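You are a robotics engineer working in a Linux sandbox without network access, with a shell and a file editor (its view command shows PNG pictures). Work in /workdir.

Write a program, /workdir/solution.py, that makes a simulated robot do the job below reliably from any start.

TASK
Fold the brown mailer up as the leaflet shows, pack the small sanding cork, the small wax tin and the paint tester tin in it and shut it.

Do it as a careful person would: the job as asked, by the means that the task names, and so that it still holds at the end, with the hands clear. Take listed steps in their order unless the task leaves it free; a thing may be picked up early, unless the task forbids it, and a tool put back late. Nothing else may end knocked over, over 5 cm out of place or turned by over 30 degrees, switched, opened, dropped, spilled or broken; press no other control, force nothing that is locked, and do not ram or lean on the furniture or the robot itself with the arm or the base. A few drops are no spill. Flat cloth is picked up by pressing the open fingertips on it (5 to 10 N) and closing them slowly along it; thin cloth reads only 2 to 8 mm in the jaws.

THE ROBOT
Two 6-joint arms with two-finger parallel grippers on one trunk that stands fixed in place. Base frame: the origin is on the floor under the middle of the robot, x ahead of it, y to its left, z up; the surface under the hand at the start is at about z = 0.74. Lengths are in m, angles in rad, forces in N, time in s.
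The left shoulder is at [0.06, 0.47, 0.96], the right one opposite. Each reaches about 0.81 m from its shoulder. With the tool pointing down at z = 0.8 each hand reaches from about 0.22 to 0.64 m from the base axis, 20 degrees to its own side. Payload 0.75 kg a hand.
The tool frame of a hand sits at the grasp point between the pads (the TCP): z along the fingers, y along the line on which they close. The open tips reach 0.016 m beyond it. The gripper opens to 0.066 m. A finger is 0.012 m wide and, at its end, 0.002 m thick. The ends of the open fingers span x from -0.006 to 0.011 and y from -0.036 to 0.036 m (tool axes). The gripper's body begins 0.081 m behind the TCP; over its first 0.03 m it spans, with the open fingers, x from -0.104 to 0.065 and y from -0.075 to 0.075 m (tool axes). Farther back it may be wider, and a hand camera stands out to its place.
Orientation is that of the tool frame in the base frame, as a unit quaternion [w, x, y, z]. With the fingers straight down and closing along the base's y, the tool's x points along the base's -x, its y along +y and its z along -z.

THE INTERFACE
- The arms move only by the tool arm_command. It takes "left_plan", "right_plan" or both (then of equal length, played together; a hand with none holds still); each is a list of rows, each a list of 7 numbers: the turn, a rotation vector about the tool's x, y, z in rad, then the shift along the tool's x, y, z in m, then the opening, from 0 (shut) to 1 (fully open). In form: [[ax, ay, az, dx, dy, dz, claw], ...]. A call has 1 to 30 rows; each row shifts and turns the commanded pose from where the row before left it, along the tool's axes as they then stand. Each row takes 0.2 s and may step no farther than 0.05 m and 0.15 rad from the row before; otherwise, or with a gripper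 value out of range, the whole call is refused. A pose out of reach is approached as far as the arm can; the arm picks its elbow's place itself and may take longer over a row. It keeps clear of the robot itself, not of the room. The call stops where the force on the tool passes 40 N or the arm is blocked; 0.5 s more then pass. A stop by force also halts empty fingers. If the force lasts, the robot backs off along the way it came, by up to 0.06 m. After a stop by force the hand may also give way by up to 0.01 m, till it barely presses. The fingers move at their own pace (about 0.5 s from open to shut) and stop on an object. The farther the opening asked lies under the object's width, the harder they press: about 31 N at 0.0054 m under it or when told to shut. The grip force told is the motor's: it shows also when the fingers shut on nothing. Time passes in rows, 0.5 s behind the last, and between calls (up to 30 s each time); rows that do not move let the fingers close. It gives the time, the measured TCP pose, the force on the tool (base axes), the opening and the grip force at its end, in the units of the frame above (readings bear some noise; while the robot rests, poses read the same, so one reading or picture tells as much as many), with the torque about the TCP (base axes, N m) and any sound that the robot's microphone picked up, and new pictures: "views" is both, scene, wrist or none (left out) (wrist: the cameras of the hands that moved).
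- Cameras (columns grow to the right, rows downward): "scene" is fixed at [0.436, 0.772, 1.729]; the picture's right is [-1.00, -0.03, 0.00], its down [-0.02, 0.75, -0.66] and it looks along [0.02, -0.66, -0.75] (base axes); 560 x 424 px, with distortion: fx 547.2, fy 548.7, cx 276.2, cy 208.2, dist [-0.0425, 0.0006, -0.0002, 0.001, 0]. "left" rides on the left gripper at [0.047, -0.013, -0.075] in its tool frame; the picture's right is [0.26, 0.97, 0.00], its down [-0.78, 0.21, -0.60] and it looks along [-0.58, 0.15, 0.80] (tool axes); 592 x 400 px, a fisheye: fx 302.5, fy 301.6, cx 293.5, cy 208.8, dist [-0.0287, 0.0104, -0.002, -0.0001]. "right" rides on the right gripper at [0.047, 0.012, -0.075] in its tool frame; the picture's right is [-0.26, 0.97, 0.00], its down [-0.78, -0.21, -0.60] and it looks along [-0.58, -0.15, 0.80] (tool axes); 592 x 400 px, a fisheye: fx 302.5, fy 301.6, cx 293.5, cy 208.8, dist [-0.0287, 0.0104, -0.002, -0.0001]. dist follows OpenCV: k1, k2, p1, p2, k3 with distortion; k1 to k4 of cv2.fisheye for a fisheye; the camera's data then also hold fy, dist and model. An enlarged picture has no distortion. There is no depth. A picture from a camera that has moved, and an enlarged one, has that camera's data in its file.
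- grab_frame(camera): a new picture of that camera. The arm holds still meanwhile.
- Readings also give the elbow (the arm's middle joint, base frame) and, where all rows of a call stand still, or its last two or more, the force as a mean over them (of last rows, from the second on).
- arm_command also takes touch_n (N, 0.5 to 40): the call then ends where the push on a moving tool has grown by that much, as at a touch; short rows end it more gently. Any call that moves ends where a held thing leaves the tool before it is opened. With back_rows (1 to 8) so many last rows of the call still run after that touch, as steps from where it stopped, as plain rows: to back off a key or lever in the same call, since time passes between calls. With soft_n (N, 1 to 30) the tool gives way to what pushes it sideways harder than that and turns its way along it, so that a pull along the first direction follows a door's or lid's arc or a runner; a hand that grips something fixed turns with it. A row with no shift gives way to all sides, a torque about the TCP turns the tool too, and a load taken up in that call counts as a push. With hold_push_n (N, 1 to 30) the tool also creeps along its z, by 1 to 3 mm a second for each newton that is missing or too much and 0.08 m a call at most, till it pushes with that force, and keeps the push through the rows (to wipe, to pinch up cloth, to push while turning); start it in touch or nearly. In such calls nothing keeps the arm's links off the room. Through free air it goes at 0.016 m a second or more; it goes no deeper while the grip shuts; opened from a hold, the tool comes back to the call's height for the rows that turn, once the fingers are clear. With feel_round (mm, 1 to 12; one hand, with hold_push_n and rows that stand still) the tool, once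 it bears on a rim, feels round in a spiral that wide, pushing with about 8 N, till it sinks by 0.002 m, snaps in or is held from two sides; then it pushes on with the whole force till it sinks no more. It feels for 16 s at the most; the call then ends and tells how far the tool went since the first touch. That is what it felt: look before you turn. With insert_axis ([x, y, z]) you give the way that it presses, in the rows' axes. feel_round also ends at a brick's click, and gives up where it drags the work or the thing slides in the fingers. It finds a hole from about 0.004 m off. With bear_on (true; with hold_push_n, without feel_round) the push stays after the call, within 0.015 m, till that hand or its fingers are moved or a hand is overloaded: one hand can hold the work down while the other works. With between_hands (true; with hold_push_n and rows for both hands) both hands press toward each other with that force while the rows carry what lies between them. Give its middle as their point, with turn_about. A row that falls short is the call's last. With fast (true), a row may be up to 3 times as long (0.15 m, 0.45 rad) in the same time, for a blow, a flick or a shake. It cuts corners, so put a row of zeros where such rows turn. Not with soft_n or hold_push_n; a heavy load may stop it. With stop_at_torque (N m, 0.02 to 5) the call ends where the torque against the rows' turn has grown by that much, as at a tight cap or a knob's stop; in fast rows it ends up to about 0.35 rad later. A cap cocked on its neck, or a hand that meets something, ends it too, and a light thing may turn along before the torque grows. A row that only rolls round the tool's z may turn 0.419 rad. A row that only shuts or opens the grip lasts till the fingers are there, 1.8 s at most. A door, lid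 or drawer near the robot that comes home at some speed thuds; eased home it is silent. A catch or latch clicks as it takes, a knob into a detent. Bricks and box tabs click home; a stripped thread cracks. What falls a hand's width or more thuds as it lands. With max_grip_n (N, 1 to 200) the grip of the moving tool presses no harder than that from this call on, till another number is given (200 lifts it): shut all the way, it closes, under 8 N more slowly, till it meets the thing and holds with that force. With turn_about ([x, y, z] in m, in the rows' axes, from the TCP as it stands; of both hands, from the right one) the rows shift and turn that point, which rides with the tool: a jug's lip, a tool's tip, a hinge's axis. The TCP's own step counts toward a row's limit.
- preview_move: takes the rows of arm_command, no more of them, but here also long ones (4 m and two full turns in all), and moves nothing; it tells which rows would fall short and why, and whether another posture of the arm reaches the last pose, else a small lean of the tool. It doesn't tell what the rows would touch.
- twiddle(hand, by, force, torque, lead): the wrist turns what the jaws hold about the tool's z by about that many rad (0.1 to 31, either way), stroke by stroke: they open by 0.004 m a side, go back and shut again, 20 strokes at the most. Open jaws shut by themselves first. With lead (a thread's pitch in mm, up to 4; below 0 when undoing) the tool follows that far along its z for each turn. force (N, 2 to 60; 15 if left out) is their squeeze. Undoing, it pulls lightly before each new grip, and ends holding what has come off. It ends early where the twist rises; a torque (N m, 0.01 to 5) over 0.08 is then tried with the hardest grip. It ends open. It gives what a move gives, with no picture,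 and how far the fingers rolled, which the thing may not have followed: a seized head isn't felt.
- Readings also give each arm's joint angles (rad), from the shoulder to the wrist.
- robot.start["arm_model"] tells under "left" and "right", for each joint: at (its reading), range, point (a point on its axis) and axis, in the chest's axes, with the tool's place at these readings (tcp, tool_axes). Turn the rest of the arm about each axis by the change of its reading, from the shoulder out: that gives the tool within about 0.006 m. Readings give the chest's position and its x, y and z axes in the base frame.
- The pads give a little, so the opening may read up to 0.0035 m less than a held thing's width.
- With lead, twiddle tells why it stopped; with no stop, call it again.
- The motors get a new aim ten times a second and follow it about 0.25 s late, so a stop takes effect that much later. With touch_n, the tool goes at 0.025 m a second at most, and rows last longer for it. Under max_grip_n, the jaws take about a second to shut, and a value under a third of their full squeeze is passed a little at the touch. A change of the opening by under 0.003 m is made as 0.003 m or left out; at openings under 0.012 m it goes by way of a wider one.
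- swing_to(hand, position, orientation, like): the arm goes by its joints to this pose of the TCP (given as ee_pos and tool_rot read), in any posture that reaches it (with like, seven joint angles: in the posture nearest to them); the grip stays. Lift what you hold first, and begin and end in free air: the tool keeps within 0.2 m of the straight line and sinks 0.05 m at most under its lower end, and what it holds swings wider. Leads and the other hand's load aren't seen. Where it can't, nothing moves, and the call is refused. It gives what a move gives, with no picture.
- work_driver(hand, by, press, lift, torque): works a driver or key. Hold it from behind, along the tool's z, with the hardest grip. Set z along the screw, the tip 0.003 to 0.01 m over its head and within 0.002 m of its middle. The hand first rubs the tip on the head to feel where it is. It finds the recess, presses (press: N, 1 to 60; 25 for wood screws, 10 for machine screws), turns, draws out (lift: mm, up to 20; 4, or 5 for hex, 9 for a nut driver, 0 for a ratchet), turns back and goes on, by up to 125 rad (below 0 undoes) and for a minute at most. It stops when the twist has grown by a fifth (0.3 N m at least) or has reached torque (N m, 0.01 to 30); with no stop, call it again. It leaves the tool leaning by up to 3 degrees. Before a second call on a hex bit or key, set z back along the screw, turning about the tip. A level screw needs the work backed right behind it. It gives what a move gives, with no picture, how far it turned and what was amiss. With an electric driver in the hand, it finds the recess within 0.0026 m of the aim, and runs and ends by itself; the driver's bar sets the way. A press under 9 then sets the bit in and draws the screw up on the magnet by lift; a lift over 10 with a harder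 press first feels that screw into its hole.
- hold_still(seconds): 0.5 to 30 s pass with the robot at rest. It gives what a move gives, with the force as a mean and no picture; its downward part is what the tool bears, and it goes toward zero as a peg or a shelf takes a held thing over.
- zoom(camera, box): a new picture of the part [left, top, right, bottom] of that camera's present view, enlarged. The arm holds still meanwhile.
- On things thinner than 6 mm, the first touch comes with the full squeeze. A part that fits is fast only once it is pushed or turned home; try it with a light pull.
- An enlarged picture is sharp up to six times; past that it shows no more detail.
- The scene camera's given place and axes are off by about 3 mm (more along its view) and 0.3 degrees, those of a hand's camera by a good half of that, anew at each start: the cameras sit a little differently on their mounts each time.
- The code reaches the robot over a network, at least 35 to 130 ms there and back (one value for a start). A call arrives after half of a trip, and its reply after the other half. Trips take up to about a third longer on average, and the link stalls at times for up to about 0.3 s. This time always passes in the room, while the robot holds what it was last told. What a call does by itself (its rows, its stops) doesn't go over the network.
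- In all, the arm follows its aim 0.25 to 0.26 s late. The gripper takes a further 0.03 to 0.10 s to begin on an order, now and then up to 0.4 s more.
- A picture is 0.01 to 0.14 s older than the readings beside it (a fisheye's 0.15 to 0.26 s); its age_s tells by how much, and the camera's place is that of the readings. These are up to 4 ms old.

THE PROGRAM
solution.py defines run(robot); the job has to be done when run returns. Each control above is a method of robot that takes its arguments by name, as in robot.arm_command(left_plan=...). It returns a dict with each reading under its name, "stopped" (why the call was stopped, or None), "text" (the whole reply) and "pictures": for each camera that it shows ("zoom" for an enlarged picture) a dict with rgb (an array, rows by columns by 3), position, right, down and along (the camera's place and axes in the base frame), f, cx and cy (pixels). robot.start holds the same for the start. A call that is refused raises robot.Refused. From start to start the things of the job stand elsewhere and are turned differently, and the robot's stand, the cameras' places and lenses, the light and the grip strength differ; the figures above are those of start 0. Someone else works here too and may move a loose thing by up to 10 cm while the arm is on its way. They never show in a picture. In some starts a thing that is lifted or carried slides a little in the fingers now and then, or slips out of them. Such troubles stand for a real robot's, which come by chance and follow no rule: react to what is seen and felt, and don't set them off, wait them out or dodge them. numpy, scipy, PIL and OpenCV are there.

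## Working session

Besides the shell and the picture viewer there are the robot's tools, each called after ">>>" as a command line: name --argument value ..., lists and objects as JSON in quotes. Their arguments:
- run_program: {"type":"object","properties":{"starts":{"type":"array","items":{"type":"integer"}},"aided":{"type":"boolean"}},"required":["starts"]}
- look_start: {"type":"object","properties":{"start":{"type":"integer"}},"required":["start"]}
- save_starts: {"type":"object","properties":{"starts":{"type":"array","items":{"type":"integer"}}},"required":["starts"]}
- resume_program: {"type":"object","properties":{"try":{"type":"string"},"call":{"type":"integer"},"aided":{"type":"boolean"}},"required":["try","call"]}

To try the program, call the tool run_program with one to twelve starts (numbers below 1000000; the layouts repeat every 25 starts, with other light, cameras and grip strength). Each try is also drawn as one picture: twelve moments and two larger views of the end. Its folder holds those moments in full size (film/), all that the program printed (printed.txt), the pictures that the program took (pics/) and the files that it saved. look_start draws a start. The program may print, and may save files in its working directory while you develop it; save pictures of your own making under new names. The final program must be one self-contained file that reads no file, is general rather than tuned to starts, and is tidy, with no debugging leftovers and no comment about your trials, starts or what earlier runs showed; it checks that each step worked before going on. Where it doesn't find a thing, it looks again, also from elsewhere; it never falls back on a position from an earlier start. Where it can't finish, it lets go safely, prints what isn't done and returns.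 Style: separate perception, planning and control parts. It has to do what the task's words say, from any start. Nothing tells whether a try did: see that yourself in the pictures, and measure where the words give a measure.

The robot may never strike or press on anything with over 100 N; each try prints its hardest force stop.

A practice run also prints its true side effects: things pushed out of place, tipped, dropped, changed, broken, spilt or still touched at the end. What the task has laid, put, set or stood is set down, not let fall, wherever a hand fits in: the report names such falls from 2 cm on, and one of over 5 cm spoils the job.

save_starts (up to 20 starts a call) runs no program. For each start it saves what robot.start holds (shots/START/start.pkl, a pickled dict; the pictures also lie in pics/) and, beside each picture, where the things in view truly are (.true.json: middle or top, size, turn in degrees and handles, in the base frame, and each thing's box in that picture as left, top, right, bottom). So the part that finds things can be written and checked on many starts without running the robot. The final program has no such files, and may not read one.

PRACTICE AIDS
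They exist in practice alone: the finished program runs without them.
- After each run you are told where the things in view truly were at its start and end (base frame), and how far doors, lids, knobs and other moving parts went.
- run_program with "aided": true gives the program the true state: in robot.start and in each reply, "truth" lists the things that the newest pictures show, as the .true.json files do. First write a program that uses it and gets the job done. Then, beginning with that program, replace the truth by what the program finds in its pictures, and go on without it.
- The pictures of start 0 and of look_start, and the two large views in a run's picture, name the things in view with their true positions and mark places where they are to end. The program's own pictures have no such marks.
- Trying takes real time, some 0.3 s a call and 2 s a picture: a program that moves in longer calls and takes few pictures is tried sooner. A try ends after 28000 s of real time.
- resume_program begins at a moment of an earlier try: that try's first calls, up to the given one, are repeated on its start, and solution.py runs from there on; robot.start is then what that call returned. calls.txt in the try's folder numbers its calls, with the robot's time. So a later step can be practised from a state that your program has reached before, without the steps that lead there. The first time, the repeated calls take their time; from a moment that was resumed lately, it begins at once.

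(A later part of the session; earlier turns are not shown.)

>>> resume_program --try "076_start215" --call 680 --aided true

```text
start 215: the program ran to its end; ended at 1485 s after 152 calls; force stops 0; side effects: none; picture: runs/077_start215/film.png
truly, at the start (base frame, m): brown mailer middle [0.259, -0.007, 0.741], turned -102.0 degrees; small sanding cork middle [0.466, 0.323, 0.749], turned 36.0 degrees; brown mailer inside top [0.263, -0.008, 0.743], turned -102.0 degrees; small wax tin middle [0.436, 0.17, 0.75], turned -92.0 degrees; paint tester tin middle [0.314, 0.268, 0.753], turned -6.0 degrees; gilt ornament middle [0.505, 0.505, 0.746], turned 0.0 degrees; brown mailer back wall middle [0.34, -0.024, 0.741], turned to -0.0 degrees (shut 90.0, open 0.0); white china knob middle [0.472, 0.589, 0.752], turned -90.0 degrees; brown mailer right back ear middle [0.317, -0.13, 0.741], turned to 0.0 degrees (shut 90.0, open 0.0); brown mailer right outer wall middle [0.235, -0.122, 0.741], turned to -0.0 degrees (shut 90.0, open 0.0); brown mailer left inner wall middle [0.296, 0.17, 0.741], turned to 0.0 degrees (shut 90.0, open 0.0); white china knob middle [0.53, 0.589, 0.752], turned -90.0 degrees; brown mailer front wall middle [0.178, 0.01, 0.741], turned to -0.0 degrees (shut 90.0, open 0.0); brown mailer right wall top middle [0.228, -0.154, 0.741], turned to 0.0 degrees (shut 90.0, open 0.0); brown mailer lid middle [0.42, -0.041, 0.741], turned to -0.0 degrees (shut 90.0, open 0.0); brown mailer right front ear middle [0.157, -0.097, 0.741], turned to -0.0 degrees (shut 90.0, open 0.0)
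truly, at the end (base frame, m): brown mailer middle [0.428, 0.035, 0.741], turned -99.0 degrees; small sanding cork middle [0.428, -0.01, 0.752], turned -94.0 degrees; brown mailer inside top [0.432, 0.035, 0.743], turned -99.0 degrees; small wax tin middle [0.415, 0.084, 0.753], turned -142.0 degrees; paint tester tin middle [0.455, 0.037, 0.756], turned -78.0 degrees; brown mailer tuck flap middle [0.371, 0.044, 0.856], turned to 44.1 degrees (shut 90.0, open 0.0); brown mailer left lid wing middle [0.437, 0.11, 0.813], turned to 94.0 degrees (shut 90.0, open 0.0); brown mailer right lid wing middle [0.414, -0.039, 0.813], turned to 92.5 degrees (shut 90.0, open 0.0); brown mailer left wall top middle [0.441, 0.12, 0.8], turned to 81.3 degrees (shut 90.0, open 0.0); brown mailer right wall top middle [0.415, -0.049, 0.8], turned to 85.2 degrees (shut 90.0, open 0.0); brown mailer lid middle [0.438, 0.034, 0.83], turned to 53.7 degrees (shut 90.0, open 0.0); brown mailer front wall middle [0.375, 0.044, 0.77], turned to 90.6 degrees (shut 90.0, open 0.0); brown mailer left outer wall middle [0.441, 0.123, 0.771], turned to 89.6 degrees (shut 90.0, open 0.0); brown mailer right outer wall middle [0.414, -0.052, 0.771], turned to 89.6 degrees (shut 90.0, open 0.0); brown mailer right inner wall middle [0.415, -0.045, 0.772], turned to 94.0 degrees (shut 90.0, open 0.0); brown mailer back wall middle [0.481, 0.027, 0.771], turned to 90.8 degrees (shut 90.0, open 0.0)
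truly, parts that move: brown mailer back wall turns from 90 (shut) to 0 (open) degrees: -0 at the start, -0 to 140.9 on the way, 90.8 at the end; brown mailer right back ear turns from 90 (shut) to 0 (open) degrees: 0 at the start, -16.1 to 169.5 on the way, 89.9 at the end; brown mailer right outer wall turns from 90 (shut) to 0 (open) degrees: -0 at the start, -0.7 to 90.5 on the way, 89.6 at the end; brown mailer left inner wall turns from 90 (shut) to 0 (open) degrees: 0 at the start, -0.1 to 108.3 on the way, 97.9 at the end; brown mailer front wall turns from 90 (shut) to 0 (open) degrees: -0 at the start, -0 to 140.3 on the way, 90.6 at the end; brown mailer right wall top turns from 90 (shut) to 0 (open) degrees: 0 at the start, 0 to 99 on the way, 85.2 at the end; brown mailer lid turns from 90 (shut) to 0 (open) degrees: -0 at the start, -2.3 to 87.1 on the way, 53.7 at the end; brown mailer right front ear turns from 90 (shut) to 0 (open) degrees: -0 at the start, -16.8 to 168.9 on the way, 89.9 at the end
```

```bash
cd /workdir; ls; wc -l src/*.py; cat runs/077_start215/log.txt | head -150
```

```text
exp
last.sh
mk.sh
old
pics
runs
shots
solution.py
src
start0
tools
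view
  243 src/a_geom.py
  159 src/b_model.py
  482 src/c_percept.py
  474 src/d_plan.py
  114 src/d_room.py
  218 src/e_control.py
  513 src/f_job.py
 2203 total
# 680 shut | t 1184 real 2174 front=90 back=89 tuck=52 feL=90 beL=90 oL=90 tL=81 iL=98 wL=94 feR=90 beR=90 oR=90 tR=83 iR=96 wR=93 box 416 33 741 yaw -91 tilt 0
# 680 shut_lid | t 1184 real 2174  
    683 l [ 46  -2 168] m [ 3  2 -1] f [-2  1  1] w43 lid=2 
    684 l [  3  -4 158] m [6 3 2] f [-1 -1 -1] w46 back=91 lid=18 tuck=55 
    685 l [-16  -4 141] m [3 2 3] f [ 0 -1 -2] w43 lid=30 tuck=69 
    686 l [-26  -5 124] m [ 0 -2  3] f [ 2 -3 -5] w38 lid=40 tuck=83 
    687 l [-30  -5 111] m [-4 -3  0] f [0 1 2] w33 lid=51 tuck=93 
    688 l [-38  -5  93] m [-3 -3  1] f [ 2 -1 -1] w31 lid=62 tuck=96 
    689 l [-41  -5  86] m [-3 -3  1] f [ 2 -1 -3] w31 lid=66 tuck=89 
    690 l [-44  -5  80] m [-4 -4 -1] f [-1  3  1] w29 lid=72 tuck=80 
    691 l [-51  -5  84] m [ 2 -2  1] f [ 0  0 -2] w37 lid=71 tuck=55 
    692 l [-47   0  85] m [ 1 -2  2] f [-1  1  0] w20 lid=73 
    693 l [-33   0  62] m [-1 -3  4] f [  0   0 -10] w0 lid=87 tuck=36 
    695 l [-20   0 104] m [0 0 0] f [ 1 -2 -2] w0 front=91 lid=60 tuck=44 
    696 l [-20  13 196] m [1 0 0] f [0 0 0] w0 lid=54 
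    ?? 706 fit [ 2.7 -4.  -0.4]
# 712 shut_lid | t 1248 real 2314  
    ?? 720 fit [ 0.4 -1.6 -0.7] wL 104/94
    724 l [-37  -5 109] m [ 0 -1  0] f [ 0  0 -1] w47 lid=57 tuck=49 
    725 l [-35  -5 105] m [-3 -3  0] f [1 1 0] w41 lid=62 tuck=58 
    726 l [-31  -5 101] m [-6 -4  0] f [ 2 -1 -3] w36 back=89 lid=66 tuck=69 
    727 l [-27  -5 100] m [-7 -5 -1] f [ 4 -2 -2] w31 lid=67 tuck=87 
    728 l [-31  -5  90] m [-8 -5  0] f [ 3  0 -1] w31 lid=73 
    729 l [-34  -5  83] m [-7 -6  0] f [ 4 -2 -4] w31 lid=76 tuck=83 
    730 l [-37  -5  77] m [-7 -6 -1] f [ 2  1 -2] w28 lid=78 tuck=78 
    731 l [-44  -5  81] m [ 1 -1  2] f [ 1 -1 -3] w36 lid=73 tuck=60 box 417 33 741 yaw -93 tilt 0
    732 l [-40   0  82] m [-1 -3  1] f [0 0 0] w20 lid=75 tuck=56 
    733 l [-33   0  62] m [-1 -2  3] f [  2  -1 -12] w0 lid=87 tuck=38 box 421 33 741 yaw -95 tilt 0
    735 l [-20   0 104] m [1 0 1] f [ 1 -2 -3] w0 lid=60 tuck=44 
    736 l [-19  14 198] m [0 0 1] f [ 1 -1 -2] w0 back=91 lid=54 
    ?? 746 fit [-1.5  2.1  0.2] wL 104/94
# 752 shut_lid | t 1326 real 2491  
    756 r [ 0 85 52] m [-1  1 -1] f [  1  -6 -14] w19 tR=84 iR=95 
    764 l [-37  -5 109] m [-1 -1  1] f [ 1 -1 -2] w47 lid=57 tuck=49 
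    765 l [-35  -5 105] m [-2 -2  2] f [ 1 -1 -2] w41 lid=61 tuck=58 
    766 l [-31  -5 101] m [-5 -4  0] f [2 0 1] w37 lid=66 tuck=69 
    767 l [-27  -5 100] m [-5 -5 -1] f [ 2  0 -1] w32 lid=68 tuck=89 
    768 l [-31  -5  90] m [-7 -5 -1] f [ 3  0 -2] w32 lid=74 tuck=86 
    769 l [-34  -5  83] m [-6 -6 -1] f [0 2 1] w30 lid=77 tuck=83 
    770 l [-37  -5  77] m [-6 -6 -1] f [ 1  2 -1] w27 lid=79 tuck=78 
    771 l [-44  -5  81] m [ 0 -1  1] f [-1  1 -1] w36 lid=74 tuck=58 
    772 l [-40   0  82] m [ 0 -2  2] f [-1  1  0] w20 lid=75 tuck=55 
    773 l [-33   0  62] m [-1 -2  3] f [  1  -1 -11] w0 lid=87 tuck=38 box 423 32 741 yaw -97 tilt 0
    775 l [-20   0 104] m [ 0 -1 -1] f [-1  1  1] w0 lid=61 tuck=44 
    776 l [-21  13 196] m [0 0 0] f [-1  1  1] w0 lid=54 
    777 r [-1 86 51] m [ 1 -3  3] f [ 1 -1 -1] w15  box 424 34 741 yaw -96 tilt 0
# 792 shut_lid | t 1404 real 2665  
    795 r [ 0 85 53] m [0 0 0] f [ 1 -3 -7] w17  box 424 36 741 yaw -96 tilt 0
    804 l [-37  -5 110] m [ 0 -1  0] f [ 0  0 -1] w47 lid=57 tuck=51 
    805 l [-34  -5 105] m [-2 -2  0] f [ 1 -1 -2] w42 lid=61 tuck=57 
    806 l [-31  -5 102] m [-5 -4 -1] f [ 0  1 -2] w36 lid=66 tuck=68 
    807 l [-27  -5 100] m [-5 -5  0] f [ 4 -2 -4] w31 lid=68 tuck=87 
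    808 l [-31  -5  90] m [-7 -6 -2] f [ 3  0 -2] w31 lid=75 tuck=85 
    809 l [-34  -5  83] m [-6 -6 -2] f [1 1 0] w29 lid=77 tuck=82 
    810 l [-37  -5  77] m [-5 -6 -1] f [ 2  0 -1] w29 lid=79 tuck=76 
    811 l [-44  -5  81] m [ 0 -2  0] f [ 0  0 -2] w36 lid=74 tuck=56 
    812 l [-40   0  82] m [-1 -2  0] f [-2  2  2] w20 lid=76 
    813 l [-33   0  62] m [-1 -2  4] f [  1   0 -10] w0 lid=87 tuck=36 box 428 35 741 yaw -99 tilt 0
    815 l [-20   0 104] m [1 0 2] f [ 2 -2 -4] w0 lid=60 tuck=44 
    816 l [-19  13 198] m [0 0 0] f [-1  1  1] w0 lid=54 
    ?? 832 fit [1.3 1.  0.1] wR 100/92
FAILED 832 Traceback (most recent call last):
  File "solution.py", line 2333, in dev_run
    getattr(job,st)()
    ~~~~~~~~~~~~~~~^^
  File "solution.py", line 2310, in h
    return g(s,*a,**k)
  File "solution.py", line 1975, in shut
    self.fold("lid", 84, self.shut_lid)
    ~~~~~~~~~^^^^^^^^^^^^^^^^^^^^^^^^^^
  File "solution.py", line 1978, in fold
    self.achieve(f"fold the {label(name)}", lambda: self.mailer.folds[name] >= least, act, tries)
    ~~~~~~~~~~~~^^^^^^^^^^^^^^^^^^^^^^^^^^^^^^^^^^^^^^^^^^^^^^^^^^^^^^^^^^^^^^^^^^^^^^^^^^^^^^^^^
  File "solution.py", line 1725, in achieve
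    raise Unfinished(what)
<run_path>.Unfinished: could not fold the lid
```

```bash
cd /workdir; cat src/f_job.py
```

```text
# ======================================================================================
# The job
# ======================================================================================


class Unfinished(Exception):
    """The job has to be given up."""

    def __init__(self, what):
        super().__init__(f"could not {what}")


class Hands:
    """The hands at the table: how they move about the work, hold it, look at it and carry things."""

    def __init__(self, robot):
        self.rig = Rig(robot)
        self.calibrator = Calibrator(self.rig.calibration)
        self.mailer = None
        self.places = {}
        self.holds = {}  # for a hand that holds the mailer, the name of its hold

    def achieve(self, what, done, act, tries=4):
        """Repeats an action until its aim is seen to be reached."""
        for _ in range(tries):
            if done():
                return
            try:
                act()
            except Trouble as trouble:
                print(f"While trying to {what}: {trouble}.")
                self.let_go()
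                self.look(self.mailer.free_folds())
        if not done():
            raise Unfinished(what)

    # ---- moving; steps are given for the left hand in the mailer's frame

    def in_base(self, side, step):
        return step.mirrored(side).placed(self.mailer.frame)

    def now(self, side):
        arm = self.rig.arms[side]
        return Step(inverse(self.mailer.frame) @ arm.pose, arm.opening).mirrored(side)

    def thing_blocks(self, but=None):
        return [thing_block(thing, place) for thing, place in self.places.items() if thing != but]

    def blocks(self):
        return (mailer_blocks(self.mailer) if self.mailer else []) + self.thing_blocks()

    def do(self, side, steps, speed=12.0, free=False):
        self.rig.move(side, [self.in_base(side, step) for step in steps], speed, free)
        if np.linalg.norm(self.rig.arms[side].miss) > 22:
            raise Trouble(f"the {NAME[side]} hand ended far from its aim")

    def travel(self, side, step):
        self.release(side)
        self.rig.travel(side, self.in_base(side, step), self.blocks())

    def stand_aside(self, side):
        self.rig.travel(side, ASIDE.mirrored(side), self.blocks())

    def approach(self, side, step, distance=70.0):
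        self.travel(side, backed_off(step, distance).moved(distance / 3 * EZ))
        self.do(side, [backed_off(step, distance / 2), step], 25, free=True)

    def withdraw(self, side, distance=70.0, opening=None):
        step = self.now(side)
        if opening is not None:
            step = step.opened(opening)
            self.do(side, [step])
        self.do(side, [backed_off(step, distance / 2), backed_off(step, distance).moved(distance / 3 * EZ)], 25, free=True)

    def press(self, side, step):
        """Sets the fingertips down and leaves them pushing. Returns how much higher than planned they rest."""
        self.approach(side, step.moved(10 * EZ))
        self.do(side, [step.moved(EZ), step.pushing(6 * unit(step.push))], 5)
        higher = self.now(side).lowest[2] - step.lowest[2]
        self.do(side, [step.moved(higher * EZ).pushing(step.push)])
        return higher

    # ---- holding

    def hold_down(self, side, hold):
        slid_off = self.rig.arms[side].miss[2] < -5
        if self.holds.get(side) != hold.__name__ or slid_off:
            self.release(*SIDES)
            self.press(side, hold())
            self.holds[side] = hold.__name__
            self.look()

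    def hold_panel(self, side, name, grip, force, frame=None):
        """Grips a standing panel, takes the mailer to `frame` by it, and bears down on it."""
        if self.holds.get(side) != name:
            self.release(*SIDES)
            first, last = grip(self.mailer.folds_from(side))
            self.approach(side, first.opened(26))
            self.do(side, [first])
            self.holds[side] = name
            if frame is not None:
                self.mailer = self.mailer.at(frame)
            self.do(side, [last, last.pushing(-force * EZ)], 15)

    def release(self, *sides):
        holding = [side for side in sides if side in self.holds]
        for side in holding:
            self.lift_off(side)
        if holding:
            self.look()

    def lift_off(self, side):
        self.holds.pop(side, None)
        self.do(side, [self.now(side)])
        step = self.now(side).opened(max(self.rig.arms[side].opening, 26))
        self.do(side, [step, step.moved(6 * EZ)], 6)
        self.withdraw(side)

    def let_go(self):
        """Opens both hands and draws them back from wherever they are."""
        self.holds = {}
        for side, arm in self.rig.arms.items():
            if self.mailer and self.now(side).lowest[2] < 190:
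                try:
                    self.withdraw(side, 60, min(arm.width + 16, FULL_OPENING))
                except Trouble as trouble:
                    print(f"While letting go: {trouble}.")

    # ---- looking

    def views_from(self, lookout):
        """What the scene camera shows, and the cameras of the free hands from a lookout."""
        free = [side for side in SIDES if side not in self.holds]
        for side in free:
            self.rig.travel(side, lookout.mirrored(side), self.blocks())
        self.rig.wait(0.5)
        region = (apply(self.mailer.frame, [20, 0, 50]), 270) if self.mailer else (BENCH[:3, 3], 1000)
        return [self.rig.hand_view(side) for side in free] + [self.rig.scene_view(*region)]

    def view_from(self, side, step):
        self.rig.travel(side, step, self.blocks())
        self.rig.wait(0.5)
        return self.rig.hand_view(side)

    def find_blank(self):
        for lookout in LOOKOUTS:
            frame = find_blank(self.views_from(lookout))
            if frame is not None:
                self.mailer = Mailer(frame)
                return
        raise Unfinished("find the mailer")

    def calibrate(self, extra_height):
        """Learns from views of the flat blank where the joints and the cameras truly are."""
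        views = self.views_from(LOOKOUTS[0])
        for side in SIDES:
            self.stand_aside(-side)
            views += [self.view_from(side, step) for step in calibration_views(side, self.mailer.frame, extra_height)]
        self.rig.calibrate(self.calibrator.refined(views, self.mailer.frame))
        self.look()

    def look(self, hoped=()):
        """Measures the mailer anew. If the folds that were worked on do not stand as hoped, it looks from elsewhere, too."""
        hoped, views = dict(hoped), []
        self.mailer = expected = self.mailer.folded(hoped)
        for lookout in LOOKOUTS:
            new_views = self.views_from(lookout)
            seen = fit_mailer(views + new_views, expected, list(hoped))
            self.mailer = seen or self.mailer
            if seen and (views or seen.differs(hoped) < 14):
                return
            views = new_views if seen else []
        if self.mailer is expected:
            raise Trouble("the mailer cannot be made out")

    def seek(self, things, side):
        """Finds things anew: first from where the hand on `side` stands, then from all over the table."""
        stations = [(side, self.rig.arms[side].goal)] + search_views(self.places.get(things[0], BENCH)[:3, 3], self.blocks())
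        missing, hints = list(things), []
        while missing:
            if not stations:
                raise Unfinished("find the " + " and the ".join(thing.name for thing in missing))
            side, step = stations.pop(0)
            self.stand_aside(-side)
            view = self.view_from(side, step)
            for thing in tuple(missing):
                place, sure = find_thing(thing, view)
                if sure:
                    self.places[thing] = place
                    missing.remove(thing)
                elif place is not None and sum(is_near(place, hint, 30, 360) for hint in hints) < 2 and len(hints) < 12:
                    hints.append(place)
                    stations = close_view(place[:3, 3], self.blocks()) + stations

    # ---- carrying

    def carry(self, thing, side, plan):
        """Takes a thing along the steps (base frame) that `plan` makes for its place. Returns the last, with the jaws eased."""
        rig, arm = self.rig, self.rig.arms[side]

        def hover():
            steps = plan(self.places[thing])
            if steps is None:
                raise Trouble(f"there is no way to carry the {thing.name} from where it lies")
            rig.travel(side, hovering(steps[0]), self.blocks())
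            return steps

        for _ in range(3):
            aimed_at = self.places[thing]
            hover()
            self.seek([thing], side)
            if is_near(self.places[thing], aimed_at, 15, 360):
                break
        grip, *way, end = hover()
        wide = grip.opened(FULL_OPENING)
        rig.move(side, [backed_off(wide, thing.height + 6)], 20, free=True)
        rig.move(side, [backed_off(wide, thing.height - 14)], 5)
        if arm.miss[2] > 5:
            raise Trouble(f"a finger came down on top of the {thing.name}")
        rig.move(side, [wide], 5, free=True)
        rig.move(side, [grip, grip])
        if abs(arm.width - thing.width) > 7:
            raise Trouble(f"the jaws missed the {thing.name}")
        try:
            rig.move(side, way + [end.moved(12 * EZ)], 22, carrying=True)
        except Trouble:
            if arm.width > thing.width / 2:
                rig.move(side, [arm.goal.resting_at(way[-1].lowest[2]), grip.resting_at(way[-1].lowest[2]), grip], carrying=True)
            raise
        rig.move(side, [end], 6)
        rig.move(side, [end.opened(thing.width + 8)])
        return arm.goal


class Job(Hands):
    """The stages of the job, in the order of the leaflet."""

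    def stages(self):
        return {
            "find the mailer and the things": self.survey,
            "make room for folding": self.make_room,
            "stand the back and front wall up": self.fold_walls,
            "fold the ears in": self.fold_ears,
            "roll the sides over and lock them": self.fold_sides,
            "pack the things": self.pack_things,
            "shut the lid": self.shut,
        }

    def survey(self):
        self.find_blank()
        self.calibrate(50)
        self.seek(THINGS, LEFT)

    def make_room(self):
        for thing in sorted(THINGS, key=lambda thing: -self.places[thing][1, 3]):
            self.achieve(f"set the {thing.name} aside",
                         lambda: not in_the_way(self.places[thing]), lambda: self.set_aside(thing), 6)
        self.bring_to(NEAR_BENCH)
        self.calibrate(0)

    def fold_walls(self):
        for end in (BACK, FRONT):
            self.fold(WALL_AT[end], 72, lambda: self.stand_wall_up(end))
            self.bring_to(BENCH)

    def fold_ears(self):
        for side in (RIGHT, LEFT):
            self.bring_to(BENCH)
            self.fold_flaps(side, [(EAR_AT[end], side) for end in (BACK, FRONT)], flap_hold, 80)

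    def fold_sides(self):
        for side in (LEFT, RIGHT):
            self.achieve(f"lock the {NAME[side]} side", lambda: side in self.mailer.locked, lambda: self.lock_side(side), 5)

    def pack_things(self):
        for thing in THINGS:
            self.achieve(f"pack the {thing.name}",
                         lambda: in_the_box(self.places[thing], self.mailer), lambda: self.pack(thing), 6)

    def shut(self):
        self.bring_to(PACKING_BENCH)
        for side in (RIGHT, LEFT):
            self.fold_flaps(side, [("wing", side)], rim_hold, 84)
        self.fold("tuck", 40, lambda: self.turn_flap(LEFT, "tuck", rim_hold, 95, 10))
        self.fold("lid", 84, self.shut_lid)

    def fold(self, name, least, act, tries=4):
        self.achieve(f"fold the {label(name)}", lambda: self.mailer.folds[name] >= least, act, tries)

    # ---- making room

    def set_aside(self, thing):
        """Parks a thing beside the work; one that lies too far off for that is first brought nearer."""
        blocks = self.thing_blocks(but=thing)
        for side, spots in ((LEFT, PARKING), (LEFT, HANDOVER), (RIGHT, HANDOVER)):
            spots = [spot for spot in spots if not any(is_near(spot, frame, 95, 360) for frame, _ in blocks)]
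            if transfer(thing, self.places[thing], side, spots, blocks):
                self.stand_aside(-side)
                spots = bare_spots(self.view_from(side, looking_down(side, np.mean(spots, axis=0)[:3, 3])), spots)
                if transfer(thing, self.places[thing], side, spots, blocks):
                    break
        end = self.carry(thing, side, lambda place: transfer(thing, place, side, spots, blocks))
        self.rig.move(side, [backed_off(end, 30), hovering(end)], 20, free=True)
        self.places[thing] = on_table(*apply(end.pose, TIP)[:2], 0)
        self.seek([thing], side)

    def bring_to(self, target):
        move = self.drag if self.mailer.folds["front"] < 45 else self.shift
        self.achieve("bring the mailer into place", lambda: is_near(self.mailer.frame, target), lambda: move(target), 8)

    def drag(self, target):
        self.release(*SIDES)
        paths, frame = drag(self.mailer, target)
        self.stand_aside(RIGHT if LEFT in paths else LEFT)
        for side, path in paths.items():
            higher = self.press(side, path[0].placed(inverse(self.mailer.frame)).mirrored(side))
            path[:] = [step.moved(higher * EZ).pushing(step.push) for step in path]
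        self.rig.follow(paths, 10)
        self.mailer = self.mailer.at(frame)
        self.holds = dict.fromkeys(paths, "drag")
        self.release(*SIDES)

    def shift(self, target):
        self.release(*SIDES)
        self.hold_panel(LEFT if self.mailer.frame[1, 3] > -30 else RIGHT, "front wall", front_hold, 0, target)
        self.release(*SIDES)

    # ---- folding

    def nip(self, side, u, edge_v, radius, top):
        """Lifts a flap off the table by its cut edge, far enough for the crease to keep some of it."""
        level = self.press(side, at_edge(np.array([u, edge_v + 5, 0])).pushing(-EZ))
        start = np.array([u, edge_v + 1, level])
        butting = at_edge(start)
        self.do(side, [butting.pushing(push) for push in ([0, -2.5, -1], [0, -3, -8], [0, -NIP_FORCE, -6])], 1.5)
        start += (self.now(side).pose - butting.pose)[:3, 3] * [0, 1, 1]
        self.do(side, nip_arc(start, radius, top), 14)
        self.do(side, [self.now(side).moved([0, 15, 10])])
        self.withdraw(side)

    def nip_ear(self, end):
        self.hold_down(LEFT, floor_hold)
        self.nip(RIGHT, end * 78, EAR_END_V, 49, 36)
        self.look({(EAR_AT[end], RIGHT): 11})

    def raise_wall(self, end):
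        ear, top = (EAR_AT[end], RIGHT), 80 if end == BACK else 58
        self.fold(ear, 6, lambda: self.nip_ear(end), 6)
        self.hold_down(LEFT, floor_hold)
        start, *wedge = under_ear(end)
        self.approach(RIGHT, start)
        self.do(RIGHT, wedge, 8)
        self.do(RIGHT, wall_raised(end, np.linspace(0, top, 5)))
        self.do(RIGHT, wall_raised(end, [0.7 * top, kept(top)]))
        self.withdraw(RIGHT, opening=32)
        self.look({WALL_AT[end]: kept(top), ear: 24})

    def stand_wall_up(self, end):
        """Bends a wall far over by one of its ears, so that it springs back to about upright."""
        wall, ear = WALL_AT[end], (EAR_AT[end], RIGHT)
        self.fold(wall, 17, lambda: self.raise_wall(end))
        self.release(*SIDES)
        grip = wall_gripped(end, self.mailer.folds[wall], self.mailer.folds[ear])
        self.approach(RIGHT, grip.opened(36))
        self.do(RIGHT, [grip])
        over, back = wall_overbent(end, self.mailer)
        self.rig.move(RIGHT, over)
        self.rig.wait(10)
        self.rig.move(RIGHT, back)
        self.mailer = self.mailer.at(BENCH)
        self.withdraw(RIGHT, 80, 36)
        self.look({wall: 81, ear: 0})

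    def turn_flap(self, side, name, hold, top, seconds):
        self.hold_down(-side, hold)
        folds, flap = self.mailer.folds_from(side), as_left(name, side)
        steps, rest = flap_turned(folds, flap, folds[flap], top), kept(top, seconds)
        self.approach(side, steps[0].opened(24))
        self.do(side, steps[:1])
        self.do(side, steps)
        self.rig.wait(seconds)
        self.do(side, flap_turned(folds, flap, rest, top)[::-2])
        self.withdraw(side, 60, 24)
        self.look({name: rest})

    def crimp_flap(self, side, name, hold):
        self.fold(name, 55, lambda: self.turn_flap(side, name, hold, 122, 6))
        self.hold_down(-side, hold)
        start, *sweep = crimp(self.mailer.folds_from(side), as_left(name, side))
        self.approach(side, start, 40)
        self.do(side, sweep[:5])
        self.do(side, sweep[5:])
        self.rig.wait(0.8)
        self.do(side, [step.pushing([0, 0, 0]) for step in sweep[-2::-1]] + [start])
        self.withdraw(side, 45)
        self.look({name: 90})

    def fold_flaps(self, side, names, hold, least):
        for name in names:
            self.fold(name, 55, lambda: self.turn_flap(side, name, hold, 122, 6))
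        for name in names:
            self.fold(name, least, lambda: self.crimp_flap(side, name, hold))

    def hold_for_side(self, side):
        if self.holds.get(-side) != "front wall":
            self.hold_panel(-side, "front wall", front_hold, 16, SIDE_BENCH[side])
            self.look({"front": 90})

    def nip_side(self, side):
        self.hold_for_side(side)
        self.nip(side, -10, INNER_END_V, 58, 46)
        self.look({("top", side): 6, ("inner", side): 6})

    def raise_side(self, side):
        self.achieve(f"lift the {NAME[side]} side", lambda: side_lift(self.mailer, side) > 6, lambda: self.nip_side(side), 6)
        self.hold_for_side(side)
        start, *steps = side_raised()
        self.approach(side, start)
        self.do(side, steps[:3], 8)
        self.do(side, steps[3:])
        self.rig.wait(4)
        self.do(side, steps[9:4:-1])
        self.withdraw(side)
        self.look({("outer", side): 46, ("top", side): 25, ("inner", side): 10})

    def roll_side(self, side):
        """Rolls a side over the ears and rubs its tabs into their slots."""
        self.fold(("outer", side), 28, lambda: self.raise_side(side))
        if self.mailer.locked:
            self.hold_for_side(side)
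        else:
            self.hold_panel(-side, "back ear", back_ear_hold, 7)
            self.look({"back": 87})
        strokes, hold, clicks = side_rolled(self.mailer.folds_from(side)), self.now(-side), self.rig.clicks
        self.travel(side, strokes[0][0].moved([0, 30, 8]))
        for stroke in strokes:
            self.do(side, stroke)
        # The side cannot sink while the back wall leans either way, so that is eased to and fro.
        for stroke, back in zip([side_gathered()] + [side_rubbed()] * 8, (85, 85, 85, 82, 88, 80, 86, 78, 90)):
            if not self.mailer.locked:
                self.do(-side, [hold.placed(PANELS["back"].turned(back - self.mailer.folds["back"]))])
            self.do(side, stroke, 2)
            self.do(side, side_eased())
            if self.rig.clicks > clicks:
                break
        self.do(side, side_released(), 15, free=True)
        self.withdraw(side)
        self.lift_off(-side)

    def lock_side(self, side):
        """A side counts as locked if it stays rolled, and its tabs were heard or have been pressed down firmly."""
        clicks, forces = self.rig.clicks, [14, 18, 22]
        rolled = {(name, side): ROLLED[name] for name in SIDE_PANELS}
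        if not self.mailer.is_rolled(side):
            self.roll_side(side)
            self.look(rolled)
        while forces and self.rig.clicks == clicks and self.mailer.is_rolled(side):
            self.press(side, rim_hold(forces.pop(0)))
            self.lift_off(side)
            self.look(rolled)
        if self.mailer.is_rolled(side):
            self.mailer = Mailer(self.mailer.frame, self.mailer.folds, (*self.mailer.locked, side))

    # ---- packing and shutting

    def pack(self, thing):
        self.release(*SIDES)
        self.bring_to(PACKING_BENCH)
        self.stand_aside(RIGHT)
        frame, blocks = self.mailer.frame, self.thing_blocks(but=thing) + mailer_blocks(self.mailer)
        if not grasps(thing, self.places[thing], LEFT, [(BERTHS[thing].tilt, 0)], blocks):
            self.set_aside(thing)
        end = self.carry(thing, LEFT, lambda place: stowing(thing, place, frame, blocks))
        step = pushed_out(end.placed(inverse(frame)), BERTHS[thing])
        self.do(LEFT, [step], 4)
        self.do(LEFT, [backed_off(step, 40), backed_off(step, 85)], 15, free=True)
        self.places[thing] = shifted(frame, CARD * EZ)
        self.seek([thing], LEFT)
        self.look()

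    def tuck_lid_in(self):
        start, *steps = lid_tucked(self.mailer.folds["lid"], self.mailer.folds["tuck"])
        self.travel(LEFT, start.moved([20, 25, 22]))
        self.do(LEFT, [start.moved([10, 0, 8])], free=True)
        self.do(LEFT, [start] + steps[:4], 6)
        self.do(LEFT, steps[4:], 6)

    def shut_lid(self):
        self.hold_down(RIGHT, rim_hold)
        if self.mailer.folds["lid"] < 72:
            self.tuck_lid_in()
        else:
            self.approach(LEFT, lid_pressed(65))
        self.do(LEFT, [lid_pressed(angle) for angle in (80, 85, 90)] + [lid_pressed(90).pushing(-8 * EZ)] * 2, 4)
        self.rig.wait(10)
        self.do(LEFT, [lid_pressed(angle) for angle in (85, 75, 60)], 5)
        self.withdraw(LEFT)
        self.lift_off(RIGHT)
        self.rig.wait(5)
        self.look({"lid": 90, "tuck": 90})


def run(robot):
    job = Job(robot)
    stages = job.stages()
    for number, stage in enumerate(stages.values()):
        try:
            stage()
        except (Unfinished, Trouble, robot.Refused) as reason:
            job.let_go()
            print(f"Giving up: {reason}. Still to do: {'; '.join(list(stages)[number:])}.")
            return
    print("The mailer is folded, packed and shut.")
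```

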